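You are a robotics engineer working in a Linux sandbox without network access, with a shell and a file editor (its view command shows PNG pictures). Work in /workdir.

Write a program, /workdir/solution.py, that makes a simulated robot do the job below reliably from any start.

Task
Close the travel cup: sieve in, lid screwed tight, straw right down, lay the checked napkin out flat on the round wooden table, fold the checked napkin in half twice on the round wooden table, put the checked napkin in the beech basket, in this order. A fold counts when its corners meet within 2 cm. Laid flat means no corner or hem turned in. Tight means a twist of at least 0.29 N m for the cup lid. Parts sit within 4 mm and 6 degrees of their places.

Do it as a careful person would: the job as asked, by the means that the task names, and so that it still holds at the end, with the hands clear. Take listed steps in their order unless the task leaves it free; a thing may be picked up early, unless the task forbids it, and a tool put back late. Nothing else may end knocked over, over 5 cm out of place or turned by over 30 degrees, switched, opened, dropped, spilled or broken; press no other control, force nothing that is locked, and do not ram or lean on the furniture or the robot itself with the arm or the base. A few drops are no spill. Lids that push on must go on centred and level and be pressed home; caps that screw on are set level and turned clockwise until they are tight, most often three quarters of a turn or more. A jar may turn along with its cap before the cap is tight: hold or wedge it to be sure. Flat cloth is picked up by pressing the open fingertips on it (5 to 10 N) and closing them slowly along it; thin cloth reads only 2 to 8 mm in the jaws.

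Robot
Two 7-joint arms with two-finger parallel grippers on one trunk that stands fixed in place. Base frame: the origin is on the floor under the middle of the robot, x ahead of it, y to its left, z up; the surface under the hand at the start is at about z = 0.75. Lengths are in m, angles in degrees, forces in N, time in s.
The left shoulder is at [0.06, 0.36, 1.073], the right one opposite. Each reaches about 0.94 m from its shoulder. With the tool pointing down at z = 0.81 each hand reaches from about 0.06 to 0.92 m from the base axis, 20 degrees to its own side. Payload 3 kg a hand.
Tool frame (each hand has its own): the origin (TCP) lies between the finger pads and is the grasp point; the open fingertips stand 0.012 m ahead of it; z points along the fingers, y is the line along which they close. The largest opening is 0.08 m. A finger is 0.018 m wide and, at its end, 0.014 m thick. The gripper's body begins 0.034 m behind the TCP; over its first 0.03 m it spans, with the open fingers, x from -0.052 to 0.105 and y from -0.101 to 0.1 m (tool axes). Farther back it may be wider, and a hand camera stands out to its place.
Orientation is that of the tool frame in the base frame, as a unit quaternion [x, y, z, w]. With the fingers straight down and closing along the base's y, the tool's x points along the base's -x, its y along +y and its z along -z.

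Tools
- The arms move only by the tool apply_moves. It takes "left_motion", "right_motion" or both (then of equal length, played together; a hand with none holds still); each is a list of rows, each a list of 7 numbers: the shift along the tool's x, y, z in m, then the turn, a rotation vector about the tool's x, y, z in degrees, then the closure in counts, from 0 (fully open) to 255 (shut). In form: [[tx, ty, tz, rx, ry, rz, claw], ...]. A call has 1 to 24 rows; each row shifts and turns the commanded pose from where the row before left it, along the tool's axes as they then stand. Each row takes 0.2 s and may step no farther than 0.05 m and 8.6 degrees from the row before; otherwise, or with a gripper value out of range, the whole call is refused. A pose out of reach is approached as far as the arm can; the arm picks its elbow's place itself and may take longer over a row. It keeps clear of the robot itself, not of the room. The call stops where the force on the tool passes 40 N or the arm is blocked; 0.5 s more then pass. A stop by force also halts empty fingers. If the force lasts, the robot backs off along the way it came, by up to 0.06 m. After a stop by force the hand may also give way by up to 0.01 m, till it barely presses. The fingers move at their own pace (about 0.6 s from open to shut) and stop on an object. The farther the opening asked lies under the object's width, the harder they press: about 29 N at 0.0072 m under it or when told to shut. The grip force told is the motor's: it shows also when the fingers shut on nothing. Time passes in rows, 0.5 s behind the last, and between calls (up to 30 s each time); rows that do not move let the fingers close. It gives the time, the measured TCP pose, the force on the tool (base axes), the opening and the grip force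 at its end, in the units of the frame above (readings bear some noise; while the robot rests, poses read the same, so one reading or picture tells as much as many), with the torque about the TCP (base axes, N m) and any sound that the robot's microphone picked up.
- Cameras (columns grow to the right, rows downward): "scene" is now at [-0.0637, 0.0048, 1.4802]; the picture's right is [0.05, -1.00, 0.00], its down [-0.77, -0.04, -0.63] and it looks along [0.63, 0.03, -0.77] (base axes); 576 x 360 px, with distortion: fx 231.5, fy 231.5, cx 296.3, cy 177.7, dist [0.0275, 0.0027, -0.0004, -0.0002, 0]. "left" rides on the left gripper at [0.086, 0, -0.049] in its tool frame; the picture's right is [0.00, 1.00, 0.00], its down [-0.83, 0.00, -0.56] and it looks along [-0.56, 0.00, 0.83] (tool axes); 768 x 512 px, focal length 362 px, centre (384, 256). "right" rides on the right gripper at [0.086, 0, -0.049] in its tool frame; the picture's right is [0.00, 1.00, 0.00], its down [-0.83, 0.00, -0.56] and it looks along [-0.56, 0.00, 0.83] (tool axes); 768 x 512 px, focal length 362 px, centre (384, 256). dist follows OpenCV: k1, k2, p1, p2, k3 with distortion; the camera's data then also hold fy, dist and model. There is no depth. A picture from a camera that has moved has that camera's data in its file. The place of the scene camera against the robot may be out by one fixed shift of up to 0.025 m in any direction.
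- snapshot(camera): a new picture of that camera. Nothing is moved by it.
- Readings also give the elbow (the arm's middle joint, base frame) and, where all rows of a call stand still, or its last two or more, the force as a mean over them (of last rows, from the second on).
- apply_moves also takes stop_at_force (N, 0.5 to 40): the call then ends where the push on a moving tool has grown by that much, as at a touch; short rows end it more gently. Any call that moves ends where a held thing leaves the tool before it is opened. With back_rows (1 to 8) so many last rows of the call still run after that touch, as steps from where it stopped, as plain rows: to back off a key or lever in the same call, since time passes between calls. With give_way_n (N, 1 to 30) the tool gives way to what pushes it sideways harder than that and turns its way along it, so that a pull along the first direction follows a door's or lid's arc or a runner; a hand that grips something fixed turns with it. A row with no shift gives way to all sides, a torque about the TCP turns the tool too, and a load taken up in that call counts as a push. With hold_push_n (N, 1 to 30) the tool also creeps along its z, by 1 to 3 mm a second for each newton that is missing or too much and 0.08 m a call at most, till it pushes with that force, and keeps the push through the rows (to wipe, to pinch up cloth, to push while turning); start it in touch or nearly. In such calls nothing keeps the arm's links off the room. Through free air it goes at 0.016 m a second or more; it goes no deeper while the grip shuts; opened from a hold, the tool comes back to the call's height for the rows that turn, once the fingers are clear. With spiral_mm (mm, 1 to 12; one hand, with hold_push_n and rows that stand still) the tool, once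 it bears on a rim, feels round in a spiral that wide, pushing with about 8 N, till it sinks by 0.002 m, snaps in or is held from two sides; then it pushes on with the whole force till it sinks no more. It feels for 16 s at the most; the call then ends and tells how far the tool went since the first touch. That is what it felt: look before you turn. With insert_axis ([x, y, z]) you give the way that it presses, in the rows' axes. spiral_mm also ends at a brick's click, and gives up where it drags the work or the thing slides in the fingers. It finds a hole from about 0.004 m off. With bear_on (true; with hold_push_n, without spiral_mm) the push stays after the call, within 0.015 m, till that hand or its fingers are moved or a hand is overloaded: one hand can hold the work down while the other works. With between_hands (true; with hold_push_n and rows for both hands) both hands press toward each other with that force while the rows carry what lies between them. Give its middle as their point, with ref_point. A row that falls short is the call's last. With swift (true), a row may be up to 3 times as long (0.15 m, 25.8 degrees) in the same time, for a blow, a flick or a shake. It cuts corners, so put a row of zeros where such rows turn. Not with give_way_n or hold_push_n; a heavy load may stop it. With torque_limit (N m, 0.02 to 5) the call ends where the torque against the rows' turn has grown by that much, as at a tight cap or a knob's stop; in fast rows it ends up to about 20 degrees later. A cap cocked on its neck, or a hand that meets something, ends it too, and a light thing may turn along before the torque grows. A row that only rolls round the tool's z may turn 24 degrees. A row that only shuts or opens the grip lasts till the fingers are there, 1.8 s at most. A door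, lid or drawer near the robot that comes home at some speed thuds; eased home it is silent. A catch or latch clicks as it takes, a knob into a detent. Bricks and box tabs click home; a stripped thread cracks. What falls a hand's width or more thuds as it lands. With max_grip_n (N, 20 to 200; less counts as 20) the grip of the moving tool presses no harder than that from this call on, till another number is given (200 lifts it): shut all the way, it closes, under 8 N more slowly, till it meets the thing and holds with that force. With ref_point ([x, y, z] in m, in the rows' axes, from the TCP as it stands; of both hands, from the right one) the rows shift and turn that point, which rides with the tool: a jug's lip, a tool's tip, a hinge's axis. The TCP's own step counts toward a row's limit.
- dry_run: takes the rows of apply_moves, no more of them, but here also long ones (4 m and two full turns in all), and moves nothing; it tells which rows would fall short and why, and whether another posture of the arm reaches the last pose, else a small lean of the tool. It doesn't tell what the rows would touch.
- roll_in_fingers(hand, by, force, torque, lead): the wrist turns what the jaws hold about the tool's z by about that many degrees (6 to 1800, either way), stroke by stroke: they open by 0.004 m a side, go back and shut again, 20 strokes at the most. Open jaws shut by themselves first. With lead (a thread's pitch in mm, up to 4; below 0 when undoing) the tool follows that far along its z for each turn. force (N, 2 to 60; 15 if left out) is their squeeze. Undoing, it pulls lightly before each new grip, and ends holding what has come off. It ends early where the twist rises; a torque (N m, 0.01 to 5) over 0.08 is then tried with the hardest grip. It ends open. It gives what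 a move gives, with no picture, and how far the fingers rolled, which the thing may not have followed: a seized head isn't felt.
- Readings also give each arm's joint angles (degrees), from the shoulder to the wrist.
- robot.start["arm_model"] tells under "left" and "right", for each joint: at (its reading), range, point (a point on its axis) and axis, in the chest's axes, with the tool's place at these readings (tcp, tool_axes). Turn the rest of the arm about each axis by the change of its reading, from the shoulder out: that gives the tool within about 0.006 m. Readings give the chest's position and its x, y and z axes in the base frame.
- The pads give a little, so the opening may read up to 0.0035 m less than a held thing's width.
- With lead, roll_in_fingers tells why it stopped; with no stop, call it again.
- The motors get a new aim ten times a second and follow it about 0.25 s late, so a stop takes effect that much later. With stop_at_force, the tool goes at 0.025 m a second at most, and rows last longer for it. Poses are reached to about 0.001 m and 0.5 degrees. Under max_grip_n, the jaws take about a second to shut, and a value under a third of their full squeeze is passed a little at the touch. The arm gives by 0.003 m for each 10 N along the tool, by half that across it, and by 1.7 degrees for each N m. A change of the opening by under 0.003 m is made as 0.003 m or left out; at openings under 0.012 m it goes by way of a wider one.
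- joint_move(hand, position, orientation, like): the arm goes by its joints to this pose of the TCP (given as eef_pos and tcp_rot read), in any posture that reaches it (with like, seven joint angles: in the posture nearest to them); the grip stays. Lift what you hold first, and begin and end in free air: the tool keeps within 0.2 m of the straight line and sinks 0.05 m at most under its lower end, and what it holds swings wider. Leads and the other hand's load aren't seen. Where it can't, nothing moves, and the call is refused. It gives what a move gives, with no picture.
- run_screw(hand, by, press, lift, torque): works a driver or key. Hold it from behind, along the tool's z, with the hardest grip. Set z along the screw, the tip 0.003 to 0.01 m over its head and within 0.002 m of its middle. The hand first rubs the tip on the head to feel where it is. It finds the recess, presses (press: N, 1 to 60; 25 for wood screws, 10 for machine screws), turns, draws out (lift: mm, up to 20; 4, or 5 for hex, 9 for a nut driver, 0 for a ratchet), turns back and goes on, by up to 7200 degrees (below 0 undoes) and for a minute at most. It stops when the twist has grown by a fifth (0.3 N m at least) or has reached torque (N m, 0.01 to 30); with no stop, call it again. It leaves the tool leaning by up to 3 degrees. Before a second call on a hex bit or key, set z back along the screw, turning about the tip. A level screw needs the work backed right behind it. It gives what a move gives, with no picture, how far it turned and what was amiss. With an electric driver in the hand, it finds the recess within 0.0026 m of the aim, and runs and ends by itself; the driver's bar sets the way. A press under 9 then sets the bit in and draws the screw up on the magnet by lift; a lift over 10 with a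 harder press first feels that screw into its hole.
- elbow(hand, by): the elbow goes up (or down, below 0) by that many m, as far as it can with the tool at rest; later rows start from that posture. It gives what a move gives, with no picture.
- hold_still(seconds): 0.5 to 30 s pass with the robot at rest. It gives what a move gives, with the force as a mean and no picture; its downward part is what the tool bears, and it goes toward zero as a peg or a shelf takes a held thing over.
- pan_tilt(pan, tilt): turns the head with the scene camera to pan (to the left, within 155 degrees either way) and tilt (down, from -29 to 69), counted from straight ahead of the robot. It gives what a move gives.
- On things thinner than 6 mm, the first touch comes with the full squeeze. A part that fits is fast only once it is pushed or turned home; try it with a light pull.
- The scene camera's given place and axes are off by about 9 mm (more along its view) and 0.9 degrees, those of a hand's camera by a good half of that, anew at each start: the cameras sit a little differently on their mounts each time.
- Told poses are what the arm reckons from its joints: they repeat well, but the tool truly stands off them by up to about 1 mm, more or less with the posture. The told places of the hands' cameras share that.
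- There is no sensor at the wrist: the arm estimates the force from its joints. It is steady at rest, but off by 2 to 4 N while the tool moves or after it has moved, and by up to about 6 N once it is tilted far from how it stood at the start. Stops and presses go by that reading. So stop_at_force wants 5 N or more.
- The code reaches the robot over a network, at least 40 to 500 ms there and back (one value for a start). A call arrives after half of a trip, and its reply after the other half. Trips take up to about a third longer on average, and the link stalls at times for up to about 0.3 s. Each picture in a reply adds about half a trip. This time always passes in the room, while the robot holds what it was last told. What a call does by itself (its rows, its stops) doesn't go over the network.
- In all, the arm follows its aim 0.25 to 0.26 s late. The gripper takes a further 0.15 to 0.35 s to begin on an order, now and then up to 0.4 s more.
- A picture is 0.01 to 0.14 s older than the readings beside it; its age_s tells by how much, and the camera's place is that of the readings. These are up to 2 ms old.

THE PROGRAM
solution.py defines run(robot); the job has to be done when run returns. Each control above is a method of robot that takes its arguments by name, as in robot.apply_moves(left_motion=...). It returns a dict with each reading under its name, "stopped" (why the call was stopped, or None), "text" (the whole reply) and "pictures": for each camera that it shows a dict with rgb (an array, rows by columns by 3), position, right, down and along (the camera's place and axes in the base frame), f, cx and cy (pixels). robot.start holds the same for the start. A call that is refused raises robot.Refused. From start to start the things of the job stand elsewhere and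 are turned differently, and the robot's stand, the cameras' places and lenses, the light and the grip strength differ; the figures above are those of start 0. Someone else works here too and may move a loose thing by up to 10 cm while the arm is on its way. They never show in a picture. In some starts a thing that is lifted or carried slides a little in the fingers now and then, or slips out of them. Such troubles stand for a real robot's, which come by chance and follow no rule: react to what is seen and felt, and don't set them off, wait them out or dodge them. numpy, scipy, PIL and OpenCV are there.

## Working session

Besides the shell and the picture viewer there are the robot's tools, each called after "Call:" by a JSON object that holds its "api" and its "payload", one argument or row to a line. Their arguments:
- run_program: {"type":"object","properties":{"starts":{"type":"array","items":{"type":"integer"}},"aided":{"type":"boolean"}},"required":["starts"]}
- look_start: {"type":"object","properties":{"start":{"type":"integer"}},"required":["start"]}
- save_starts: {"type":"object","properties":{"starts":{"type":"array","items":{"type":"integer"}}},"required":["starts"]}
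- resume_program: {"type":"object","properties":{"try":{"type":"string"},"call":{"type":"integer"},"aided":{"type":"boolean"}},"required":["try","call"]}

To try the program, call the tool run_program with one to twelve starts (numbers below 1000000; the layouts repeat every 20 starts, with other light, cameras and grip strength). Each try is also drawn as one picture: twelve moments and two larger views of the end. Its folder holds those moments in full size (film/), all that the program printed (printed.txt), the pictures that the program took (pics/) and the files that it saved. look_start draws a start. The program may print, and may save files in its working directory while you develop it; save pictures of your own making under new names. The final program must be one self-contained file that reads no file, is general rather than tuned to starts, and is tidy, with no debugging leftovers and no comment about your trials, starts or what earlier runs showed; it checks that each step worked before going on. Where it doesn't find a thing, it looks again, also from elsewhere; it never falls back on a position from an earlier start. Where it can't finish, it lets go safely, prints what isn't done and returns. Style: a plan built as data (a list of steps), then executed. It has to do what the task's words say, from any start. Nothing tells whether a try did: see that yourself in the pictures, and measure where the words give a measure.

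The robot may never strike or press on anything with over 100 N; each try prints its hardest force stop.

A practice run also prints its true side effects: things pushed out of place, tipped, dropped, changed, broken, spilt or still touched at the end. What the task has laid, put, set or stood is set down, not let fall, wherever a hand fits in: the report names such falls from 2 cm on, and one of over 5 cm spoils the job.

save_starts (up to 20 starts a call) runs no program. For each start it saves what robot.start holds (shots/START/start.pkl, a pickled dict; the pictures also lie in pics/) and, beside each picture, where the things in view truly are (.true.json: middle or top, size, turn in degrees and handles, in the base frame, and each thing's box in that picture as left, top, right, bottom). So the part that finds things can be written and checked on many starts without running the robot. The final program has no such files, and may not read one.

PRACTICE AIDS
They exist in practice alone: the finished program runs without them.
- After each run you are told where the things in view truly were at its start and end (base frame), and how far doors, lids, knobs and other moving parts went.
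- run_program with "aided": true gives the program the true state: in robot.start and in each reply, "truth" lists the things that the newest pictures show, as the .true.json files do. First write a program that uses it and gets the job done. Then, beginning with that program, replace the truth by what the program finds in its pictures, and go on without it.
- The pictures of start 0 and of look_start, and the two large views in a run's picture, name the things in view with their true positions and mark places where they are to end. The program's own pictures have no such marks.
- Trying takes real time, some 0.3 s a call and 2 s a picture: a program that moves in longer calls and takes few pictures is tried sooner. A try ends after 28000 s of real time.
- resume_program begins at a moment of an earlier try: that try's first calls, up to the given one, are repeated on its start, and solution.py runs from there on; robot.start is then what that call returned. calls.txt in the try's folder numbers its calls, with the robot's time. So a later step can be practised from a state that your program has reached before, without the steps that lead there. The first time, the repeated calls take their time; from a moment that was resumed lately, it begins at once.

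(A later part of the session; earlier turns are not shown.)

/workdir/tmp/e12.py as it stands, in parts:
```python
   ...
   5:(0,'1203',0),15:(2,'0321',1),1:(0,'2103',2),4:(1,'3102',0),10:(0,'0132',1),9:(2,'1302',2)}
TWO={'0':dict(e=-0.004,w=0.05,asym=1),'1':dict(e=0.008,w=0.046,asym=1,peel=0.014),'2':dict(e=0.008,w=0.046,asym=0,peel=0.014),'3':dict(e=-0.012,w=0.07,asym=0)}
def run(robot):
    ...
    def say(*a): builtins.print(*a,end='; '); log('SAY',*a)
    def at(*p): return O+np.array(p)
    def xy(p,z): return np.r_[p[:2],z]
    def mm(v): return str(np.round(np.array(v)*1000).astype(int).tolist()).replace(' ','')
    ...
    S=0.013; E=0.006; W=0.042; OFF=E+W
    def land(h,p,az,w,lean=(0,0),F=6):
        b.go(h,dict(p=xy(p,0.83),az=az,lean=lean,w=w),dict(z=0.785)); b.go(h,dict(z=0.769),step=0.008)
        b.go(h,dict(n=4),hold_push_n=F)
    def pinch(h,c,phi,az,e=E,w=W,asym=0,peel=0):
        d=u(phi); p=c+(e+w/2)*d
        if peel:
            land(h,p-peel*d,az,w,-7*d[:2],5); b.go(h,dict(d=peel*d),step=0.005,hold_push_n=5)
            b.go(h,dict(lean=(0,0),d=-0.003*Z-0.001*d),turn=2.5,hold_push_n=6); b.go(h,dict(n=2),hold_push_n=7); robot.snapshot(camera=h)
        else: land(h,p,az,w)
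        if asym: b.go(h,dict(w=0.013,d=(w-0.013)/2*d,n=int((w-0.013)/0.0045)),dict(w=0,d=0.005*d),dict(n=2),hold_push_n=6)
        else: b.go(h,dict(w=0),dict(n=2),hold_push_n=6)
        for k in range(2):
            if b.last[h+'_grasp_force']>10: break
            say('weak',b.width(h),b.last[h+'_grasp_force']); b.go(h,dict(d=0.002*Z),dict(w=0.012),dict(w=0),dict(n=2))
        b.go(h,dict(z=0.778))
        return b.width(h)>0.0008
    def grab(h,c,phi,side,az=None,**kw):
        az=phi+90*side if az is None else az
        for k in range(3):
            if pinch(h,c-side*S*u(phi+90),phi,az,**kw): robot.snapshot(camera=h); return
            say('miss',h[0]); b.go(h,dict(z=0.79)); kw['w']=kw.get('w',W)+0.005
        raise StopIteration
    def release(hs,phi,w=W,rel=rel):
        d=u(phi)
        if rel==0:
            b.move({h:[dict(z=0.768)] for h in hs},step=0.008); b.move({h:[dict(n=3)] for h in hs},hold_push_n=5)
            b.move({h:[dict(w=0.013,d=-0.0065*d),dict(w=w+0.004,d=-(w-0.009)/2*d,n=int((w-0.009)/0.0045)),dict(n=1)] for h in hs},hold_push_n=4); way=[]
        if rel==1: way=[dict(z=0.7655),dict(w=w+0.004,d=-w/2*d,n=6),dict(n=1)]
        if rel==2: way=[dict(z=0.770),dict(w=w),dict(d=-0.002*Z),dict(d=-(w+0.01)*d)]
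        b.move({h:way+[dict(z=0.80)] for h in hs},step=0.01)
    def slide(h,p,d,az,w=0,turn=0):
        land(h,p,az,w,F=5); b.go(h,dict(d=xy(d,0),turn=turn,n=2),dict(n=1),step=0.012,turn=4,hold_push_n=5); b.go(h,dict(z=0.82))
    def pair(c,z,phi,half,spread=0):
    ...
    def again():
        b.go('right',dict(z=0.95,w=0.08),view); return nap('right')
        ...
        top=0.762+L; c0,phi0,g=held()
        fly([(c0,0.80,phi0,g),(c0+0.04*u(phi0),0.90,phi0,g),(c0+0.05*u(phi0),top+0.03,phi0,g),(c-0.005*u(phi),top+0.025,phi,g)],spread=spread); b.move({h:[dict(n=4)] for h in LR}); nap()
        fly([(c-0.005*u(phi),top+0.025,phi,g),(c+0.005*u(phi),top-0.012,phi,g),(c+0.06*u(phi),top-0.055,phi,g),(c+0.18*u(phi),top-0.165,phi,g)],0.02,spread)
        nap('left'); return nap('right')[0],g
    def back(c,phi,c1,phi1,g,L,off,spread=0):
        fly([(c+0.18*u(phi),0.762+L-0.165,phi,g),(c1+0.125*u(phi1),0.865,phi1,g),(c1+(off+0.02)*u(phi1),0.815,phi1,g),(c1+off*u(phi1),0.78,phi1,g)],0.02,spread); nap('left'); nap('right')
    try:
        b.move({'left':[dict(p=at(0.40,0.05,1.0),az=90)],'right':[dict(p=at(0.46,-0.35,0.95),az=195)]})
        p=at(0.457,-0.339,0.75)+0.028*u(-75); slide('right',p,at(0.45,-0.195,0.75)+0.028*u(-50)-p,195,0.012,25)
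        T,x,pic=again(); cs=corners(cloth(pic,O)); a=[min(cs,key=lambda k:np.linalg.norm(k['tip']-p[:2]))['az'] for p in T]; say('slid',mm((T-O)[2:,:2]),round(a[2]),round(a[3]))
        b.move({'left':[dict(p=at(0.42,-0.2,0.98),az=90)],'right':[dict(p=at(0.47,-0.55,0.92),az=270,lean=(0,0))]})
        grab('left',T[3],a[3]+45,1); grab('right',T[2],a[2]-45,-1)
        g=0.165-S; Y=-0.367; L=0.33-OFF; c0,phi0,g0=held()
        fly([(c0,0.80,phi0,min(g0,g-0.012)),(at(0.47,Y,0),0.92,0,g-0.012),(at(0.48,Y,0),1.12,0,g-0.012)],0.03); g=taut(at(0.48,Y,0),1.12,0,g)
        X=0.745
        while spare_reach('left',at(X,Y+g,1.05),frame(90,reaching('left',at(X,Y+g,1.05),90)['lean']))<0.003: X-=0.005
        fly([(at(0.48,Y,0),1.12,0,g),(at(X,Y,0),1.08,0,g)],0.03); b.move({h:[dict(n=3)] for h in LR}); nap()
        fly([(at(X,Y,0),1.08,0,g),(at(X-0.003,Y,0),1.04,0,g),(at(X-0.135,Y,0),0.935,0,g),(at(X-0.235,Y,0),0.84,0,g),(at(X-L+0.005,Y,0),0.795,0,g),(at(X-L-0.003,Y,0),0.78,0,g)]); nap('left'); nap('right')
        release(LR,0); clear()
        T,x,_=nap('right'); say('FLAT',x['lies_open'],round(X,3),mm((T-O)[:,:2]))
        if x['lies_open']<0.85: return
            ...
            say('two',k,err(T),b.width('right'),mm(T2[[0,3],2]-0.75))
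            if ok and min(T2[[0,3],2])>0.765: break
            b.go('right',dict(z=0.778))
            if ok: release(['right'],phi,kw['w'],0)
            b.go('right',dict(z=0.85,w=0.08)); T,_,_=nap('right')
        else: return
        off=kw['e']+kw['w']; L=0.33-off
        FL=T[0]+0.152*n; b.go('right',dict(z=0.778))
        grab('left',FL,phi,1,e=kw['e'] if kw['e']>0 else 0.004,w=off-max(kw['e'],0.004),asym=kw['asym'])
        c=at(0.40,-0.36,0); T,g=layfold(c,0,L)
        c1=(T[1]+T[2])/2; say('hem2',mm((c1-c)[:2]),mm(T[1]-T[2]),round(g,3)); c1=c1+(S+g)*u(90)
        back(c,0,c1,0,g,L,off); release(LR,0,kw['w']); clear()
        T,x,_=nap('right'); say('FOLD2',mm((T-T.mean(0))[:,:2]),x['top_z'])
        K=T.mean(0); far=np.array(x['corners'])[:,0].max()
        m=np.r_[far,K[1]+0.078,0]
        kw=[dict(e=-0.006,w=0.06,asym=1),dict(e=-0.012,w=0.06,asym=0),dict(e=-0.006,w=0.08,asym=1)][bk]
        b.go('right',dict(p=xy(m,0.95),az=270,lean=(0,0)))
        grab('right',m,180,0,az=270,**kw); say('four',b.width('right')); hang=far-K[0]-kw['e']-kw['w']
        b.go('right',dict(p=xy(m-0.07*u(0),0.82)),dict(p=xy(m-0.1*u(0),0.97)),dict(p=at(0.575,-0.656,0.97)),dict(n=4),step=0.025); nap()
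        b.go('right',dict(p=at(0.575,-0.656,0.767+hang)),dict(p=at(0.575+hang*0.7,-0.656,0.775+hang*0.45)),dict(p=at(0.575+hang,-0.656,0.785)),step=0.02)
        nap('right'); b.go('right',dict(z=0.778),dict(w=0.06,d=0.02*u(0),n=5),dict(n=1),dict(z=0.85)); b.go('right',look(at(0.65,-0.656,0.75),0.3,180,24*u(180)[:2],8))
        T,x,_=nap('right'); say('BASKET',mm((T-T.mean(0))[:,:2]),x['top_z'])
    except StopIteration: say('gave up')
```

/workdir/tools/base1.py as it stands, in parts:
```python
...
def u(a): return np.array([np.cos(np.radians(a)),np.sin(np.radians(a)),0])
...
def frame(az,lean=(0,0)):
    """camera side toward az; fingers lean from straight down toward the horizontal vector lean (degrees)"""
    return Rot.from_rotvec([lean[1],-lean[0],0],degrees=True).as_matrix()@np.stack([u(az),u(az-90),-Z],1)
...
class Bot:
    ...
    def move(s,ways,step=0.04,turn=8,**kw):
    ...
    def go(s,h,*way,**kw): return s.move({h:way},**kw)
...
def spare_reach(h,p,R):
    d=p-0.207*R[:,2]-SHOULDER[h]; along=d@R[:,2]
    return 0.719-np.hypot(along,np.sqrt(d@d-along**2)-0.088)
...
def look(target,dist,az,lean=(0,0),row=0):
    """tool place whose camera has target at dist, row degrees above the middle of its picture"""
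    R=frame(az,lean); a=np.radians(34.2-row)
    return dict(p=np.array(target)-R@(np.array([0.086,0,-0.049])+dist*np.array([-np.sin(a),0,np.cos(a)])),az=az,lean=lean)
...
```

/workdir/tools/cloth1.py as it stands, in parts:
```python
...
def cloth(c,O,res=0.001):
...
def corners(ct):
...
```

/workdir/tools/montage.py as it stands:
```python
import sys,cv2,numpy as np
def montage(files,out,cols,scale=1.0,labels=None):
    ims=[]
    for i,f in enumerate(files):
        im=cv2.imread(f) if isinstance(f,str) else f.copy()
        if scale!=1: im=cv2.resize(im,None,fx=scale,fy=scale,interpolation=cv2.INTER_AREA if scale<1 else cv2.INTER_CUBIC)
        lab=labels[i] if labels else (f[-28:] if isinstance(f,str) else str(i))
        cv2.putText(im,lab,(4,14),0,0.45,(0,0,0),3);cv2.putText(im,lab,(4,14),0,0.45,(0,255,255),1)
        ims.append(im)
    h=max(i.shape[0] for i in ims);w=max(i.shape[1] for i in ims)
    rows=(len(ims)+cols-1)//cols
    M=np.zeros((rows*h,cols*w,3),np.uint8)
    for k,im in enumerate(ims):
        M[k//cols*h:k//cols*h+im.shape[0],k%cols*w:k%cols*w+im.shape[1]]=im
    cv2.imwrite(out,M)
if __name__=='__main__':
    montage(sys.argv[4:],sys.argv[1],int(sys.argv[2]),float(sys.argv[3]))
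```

View /workdir/runs/012_start14/film.png

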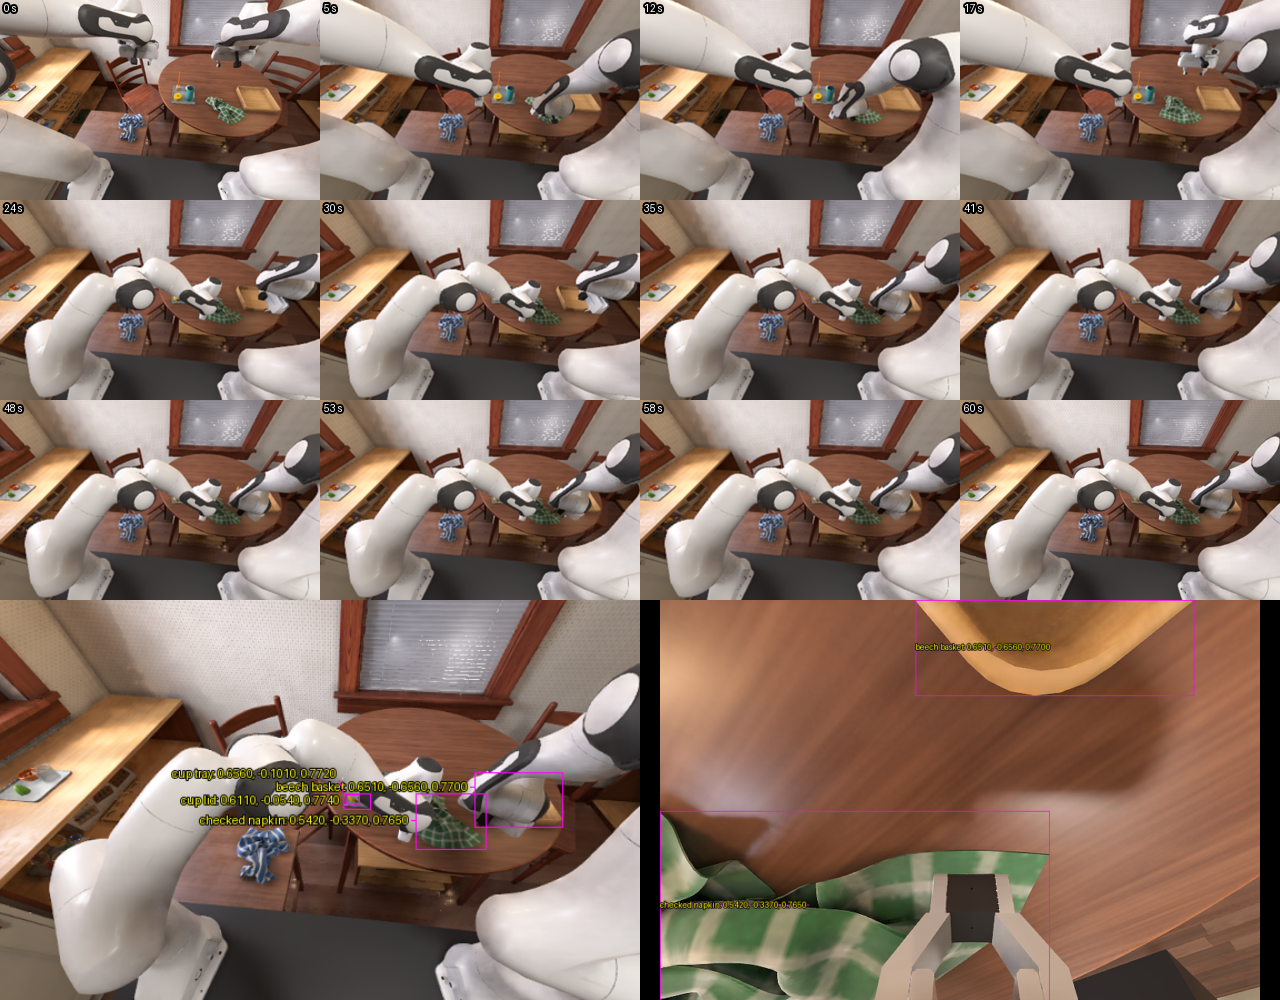

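```bash
cd /workdir; cat tools/vis.py; ls runs/008_start0/pics runs/009_start0/pics runs/006_start14/pics| tr '\n' ' '; python3 - <<'E'
import sys; sys.path.insert(0,'tools')
import cv2,numpy as np,glob
ims=[]
for f in ['shots/0/pics/000_right.png','shots/2/pics/000_right.png','shots/10/pics/000_right.png','shots/4/pics/000_right.png']:
    ims.append(cv2.imread(f))
cv2.imwrite('tmp/m.png',np.vstack([np.hstack(ims[:2]),np.hstack(ims[2:])]))
E
```

```text
import json,cv2,numpy as np,glob,os,sys
sys.path.insert(0,os.path.dirname(__file__))
from montage import montage
np.set_printoptions(precision=4,suppress=True,linewidth=160)
def load(f):
    d=json.load(open(f.replace('.png','.json')))
    d={k:(np.array(v) if isinstance(v,list) else v) for k,v in d.items()}
    d['rgb']=cv2.imread(f)[:,:,::-1].copy(); return d
def project(c,P):
    D=np.asarray(P,float)-c['position']; z=D@c['along']; x=D@c['right']/z; y=D@c['down']/z
    if 'dist' in c:
        k1,k2,p1,p2,k3=c['dist']; r=x*x+y*y; g=1+k1*r+k2*r*r+k3*r**3
        x,y=x*g+2*p1*x*y+p2*(r+2*x*x),y*g+p1*(r+2*y*y)+2*p2*x*y
    return np.stack([c['cx']+c['f']*x,c['cy']+c.get('fy',c['f'])*y],-1)
def ortho(c,x0=0.3,x1=0.85,y0=-0.8,y1=0.0,z=0.75,res=0.001,grid=True):
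    X,Y=np.meshgrid(np.arange(x1,x0,-res),np.arange(y1,y0,-res),indexing='ij')
    P=np.stack([X,Y,np.full_like(X,z)],-1)
    uv=project(c,P).astype(np.float32)-0.5
    uv[((P-c['position'])@c['along'])<0.01]=-9
    im=cv2.remap(c['rgb'][:,:,::-1].copy(),uv[...,0],uv[...,1],cv2.INTER_LINEAR)
    if grid:
        for x in np.arange(np.ceil(x0/0.05)*0.05,x1,0.05):
            r=int(round((x1-x)/res)); cv2.putText(im,f'{x:.2f}',(2,r),0,0.35,(255,255,0),1)
            for y in np.arange(np.ceil(y0/0.05)*0.05,y1,0.05):
                cc=int(round((y1-y)/res)); cv2.drawMarker(im,(cc,r),(255,255,0),cv2.MARKER_CROSS,5)
                cv2.putText(im,f'{y:.2f}',(cc-16,im.shape[0]-4),0,0.33,(255,255,0),1)
    return im
def lastrun(k=1): return sorted(glob.glob('/workdir/runs/*'))[-k]
runs/006_start14/pics: 000_left.json 000_left.png 000_right.json 000_right.png 000_scene.json 000_scene.png 007_right.json 007_right.png 013_right.json 013_right.png 029_right.json 029_right.png 037_right.json 037_right.png 053_right.json 053_right.png 070_scene.json 070_scene.png 072_left.json 072_left.png 073_right.json 073_right.png 079_right.json 079_right.png  runs/008_start0/pics: 000_left.json 000_left.png 000_right.json 000_right.png 000_scene.json 000_scene.png 003_right.json 003_right.png 006_right.json 006_right.png 008_right.json 008_right.png 011_right.json 011_right.png 013_right.json 013_right.png 016_right.json 016_right.png 020_right.json 020_right.png 022_right.json 022_right.png 030_right.json 030_right.png 036_right.json 036_right.png  runs/009_start0/pics: 000_left.json 000_left.png 000_right.json 000_right.png 000_scene.json 000_scene.png 003_right.json 003_right.png 005_right.json 005_right.png 008_right.json 008_right.png 010_right.json 010_right.png 013_right.json 013_right.png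 015_right.json 015_right.png 017_right.json 017_right.png 020_right.json 020_right.png 022_right.json 022_right.png 024_right.json 024_right.png 027_right.json 027_right.png 031_right.json 031_right.png 034_right.json 034_right.png 036_right.json 036_right.png 041_right.json 041_right.png 043_right.json 043_right.png 045_right.json 045_right.png 048_right.json 048_right.png 052_right.json 052_right.png 055_right.json 055_right.png 057_right.json 057_right.png 060_right.json 060_right.png 066_left.json 066_left.png 068_left.json 068_left.png 069_scene.json 069_scene.png 071_right.json 071_right.png 076_right.json 076_right.png 082_right.json 082_right.png 088_right.json 088_right.png 094_right.json 094_right.png 100_right.json 100_right.png 102_right.json 102_right.png 104_right.json 104_right.png 110_right.json 110_right.png 112_right.json 112_right.png 115_right.json 115_right.png 119_right.json 119_right.png 121_right.json 121_right.png 124_right.json 124_right.png 125_left.json 125_left.png 130_right.json 130_right.png 
```

View /workdir/tmp/m.png

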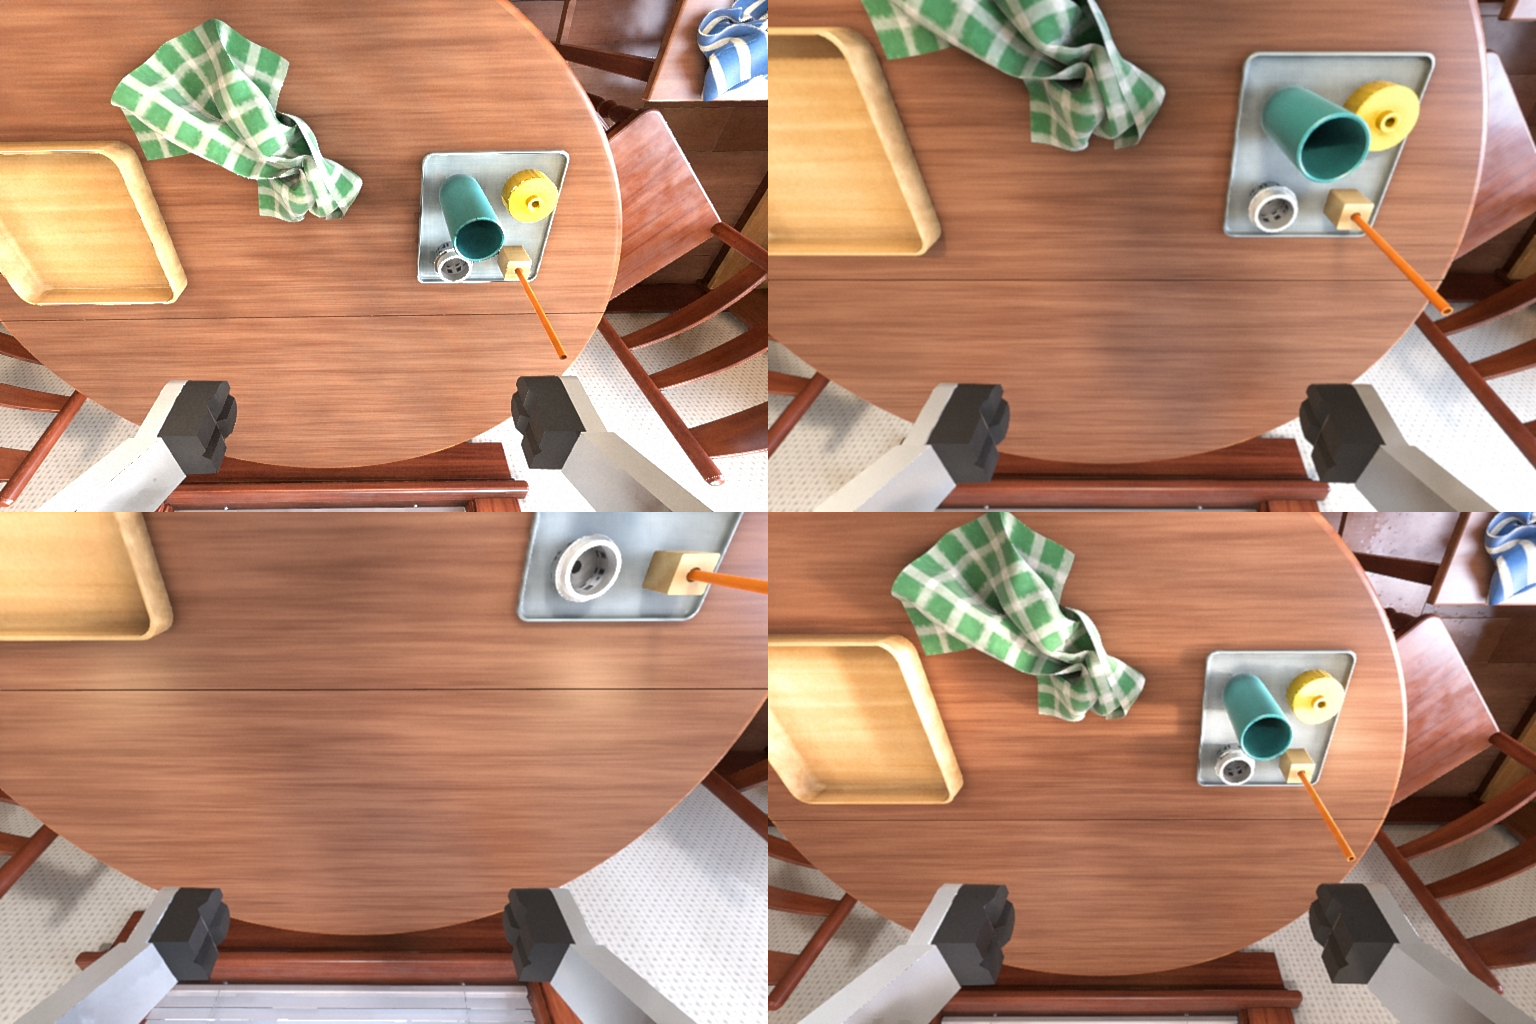

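```bash
cd /workdir; python3 - <<'E'
s=open('tmp/e12.py').read()
s=s.replace("""    def land(h,p,az,w,lean=(0,0),F=6):
        b.go(h,dict(p=xy(p,0.83),az=az,lean=lean,w=w),dict(z=0.785)); b.go(h,dict(z=0.769),step=0.008)
        b.go(h,dict(n=4),hold_push_n=F)
    def pinch(h,c,phi,az,e=E,w=W,asym=0,peel=0):
        d=u(phi); p=c+(e+w/2)*d
        if peel:
            land(h,p-peel*d,az,w,-7*d[:2],5); b.go(h,dict(d=peel*d),step=0.005,hold_push_n=5)
            b.go(h,dict(lean=(0,0),d=-0.003*Z-0.001*d),turn=2.5,hold_push_n=6); b.go(h,dict(n=2),hold_push_n=7); robot.snapshot(camera=h)
        else: land(h,p,az,w)
        if asym: b.go(h,dict(w=0.013,d=(w-0.013)/2*d,n=int((w-0.013)/0.0045)),dict(w=0,d=0.005*d),dict(n=2),hold_push_n=6)
        else: b.go(h,dict(w=0),dict(n=2),hold_push_n=6)
""","""    def land(h,p,az,w,lean=(0,0),F=10,z=0.7615):
        b.go(h,dict(p=xy(p,0.83),az=az,lean=lean,w=w),dict(z=0.785),dict(z=z+0.008,n=2),dict(z=z,n=2))
        b.go(h,dict(n=3),hold_push_n=F)
    def pinch(h,c,phi,az,e=E,w=W,asym=0,peel=0,tilt=0.3):
        d=u(phi); p=c+(e+w/2)*d
        if peel:
            land(h,p-peel*d,az,w,-6*d[:2],8,0.766); b.go(h,dict(d=peel*d),step=0.005,hold_push_n=8)
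            b.go(h,dict(lean=tilt*d,d=-0.004*Z-0.0015*d),dict(n=3),turn=2.5,hold_push_n=10); robot.snapshot(camera=h)
        else: land(h,p,az,w,tilt*d[:2])
        if asym: b.go(h,dict(w=0.013,d=(w-0.013)/2*d,n=int((w-0.013)/0.0045)),dict(w=0,d=0.005*d),dict(n=2),hold_push_n=10)
        else: b.go(h,dict(w=0),dict(n=2),hold_push_n=10)
""")
s=s.replace("b.go(h,dict(z=0.778))\n        return","b.go(h,dict(z=0.778,lean=(0,0)))\n        return")
s=s.replace("TWO={'0':dict(e=-0.004,w=0.05,asym=1),'1':dict(e=0.008,w=0.046,asym=1,peel=0.014),'2':dict(e=0.008,w=0.046,asym=0,peel=0.014),'3':dict(e=-0.012,w=0.07,asym=0)}",
"TWO={'0':dict(e=-0.004,w=0.05,asym=1,tilt=2.8),'1':dict(e=0.008,w=0.046,asym=1,peel=0.014,tilt=1.5),'2':dict(e=0.008,w=0.046,asym=0,peel=0.014,tilt=1.5),'3':dict(e=-0.012,w=0.07,asym=0,tilt=2.2)}")
s=s.replace("b.move({h:[dict(z=0.768)] for h in hs},step=0.008); b.move({h:[dict(n=3)] for h in hs},hold_push_n=5)","b.move({h:[dict(z=0.763)] for h in hs},step=0.006)")
s=s.replace("for h in hs},hold_push_n=4); way=[]","for h in hs},hold_push_n=7); way=[]")
s=s.replace("land(h,p,az,w,F=5); b.go(h,dict(d=xy(d,0),turn=turn,n=2),dict(n=1),step=0.012,turn=4,hold_push_n=5)","land(h,p,az,w,F=8); b.go(h,dict(d=xy(d,0),turn=turn,n=2),dict(n=1),step=0.012,turn=4,hold_push_n=8)")
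a=s.index("        p=at(0.457"); e=s.index("        g=0.165-S; Y=")
s=s[:a]+"""        D=at(0.457,-0.339,0.75); d=0.0
        while spare_reach('left',xy(D+d*u(105)+0.027*u(-30)+S*u(-120),0.76),frame(60))<0.012: d+=0.005
        if d: slide('right',D+0.028*u(-70),d*u(105),200,0.012)
        def seen():
            T,x,pic=again(); cs=corners(cloth(pic,O)); a=[min(cs,key=lambda k:np.linalg.norm(k['tip']-p[:2]))['az'] for p in T]; say('seen',mm((T-O)[2:,:2]),round(a[2]),round(a[3])); return T,a
        T,a=seen()
        b.move({'left':[dict(p=at(0.42,-0.2,0.98),az=70)],'right':[dict(p=at(0.55,-0.55,1.03))]})
        grab('left',T[3],a[3]+45,1); b.go('left',dict(p=at(0.455,-0.215,0.79),az=80),step=0.02)
        view0=view; view=look(at(0.50,-0.50,0.75),0.30,230,20*u(230)[:2],8); T,a=seen(); view=view0
        b.go('right',dict(p=at(0.47,-0.52,0.90),az=290,lean=(0,0)))
        grab('right',T[2],a[2]-45,-1)
"""+s[e:]
s=s.replace("grab('left',FL,phi,1,e=kw['e'] if kw['e']>0 else 0.004,w=off-max(kw['e'],0.004),asym=kw['asym'])","grab('left',FL,phi,1,e=0.006,w=off-0.006,asym=kw['asym'])")
s=s.replace("kw=[dict(e=-0.006,w=0.06,asym=1),dict(e=-0.012,w=0.06,asym=0),dict(e=-0.006,w=0.08,asym=1)][bk]","kw=[dict(e=-0.006,w=0.06,asym=1,tilt=4),dict(e=-0.012,w=0.06,asym=0,tilt=4),dict(e=-0.006,w=0.08,asym=1,tilt=3.5)][bk]")
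open('tmp/e13.py','w').write(s)
E
cat tools/base1.py tools/cloth1.py tmp/e13.py > solution.py; python3 -c "import solution"
```

```text
(no output)
```

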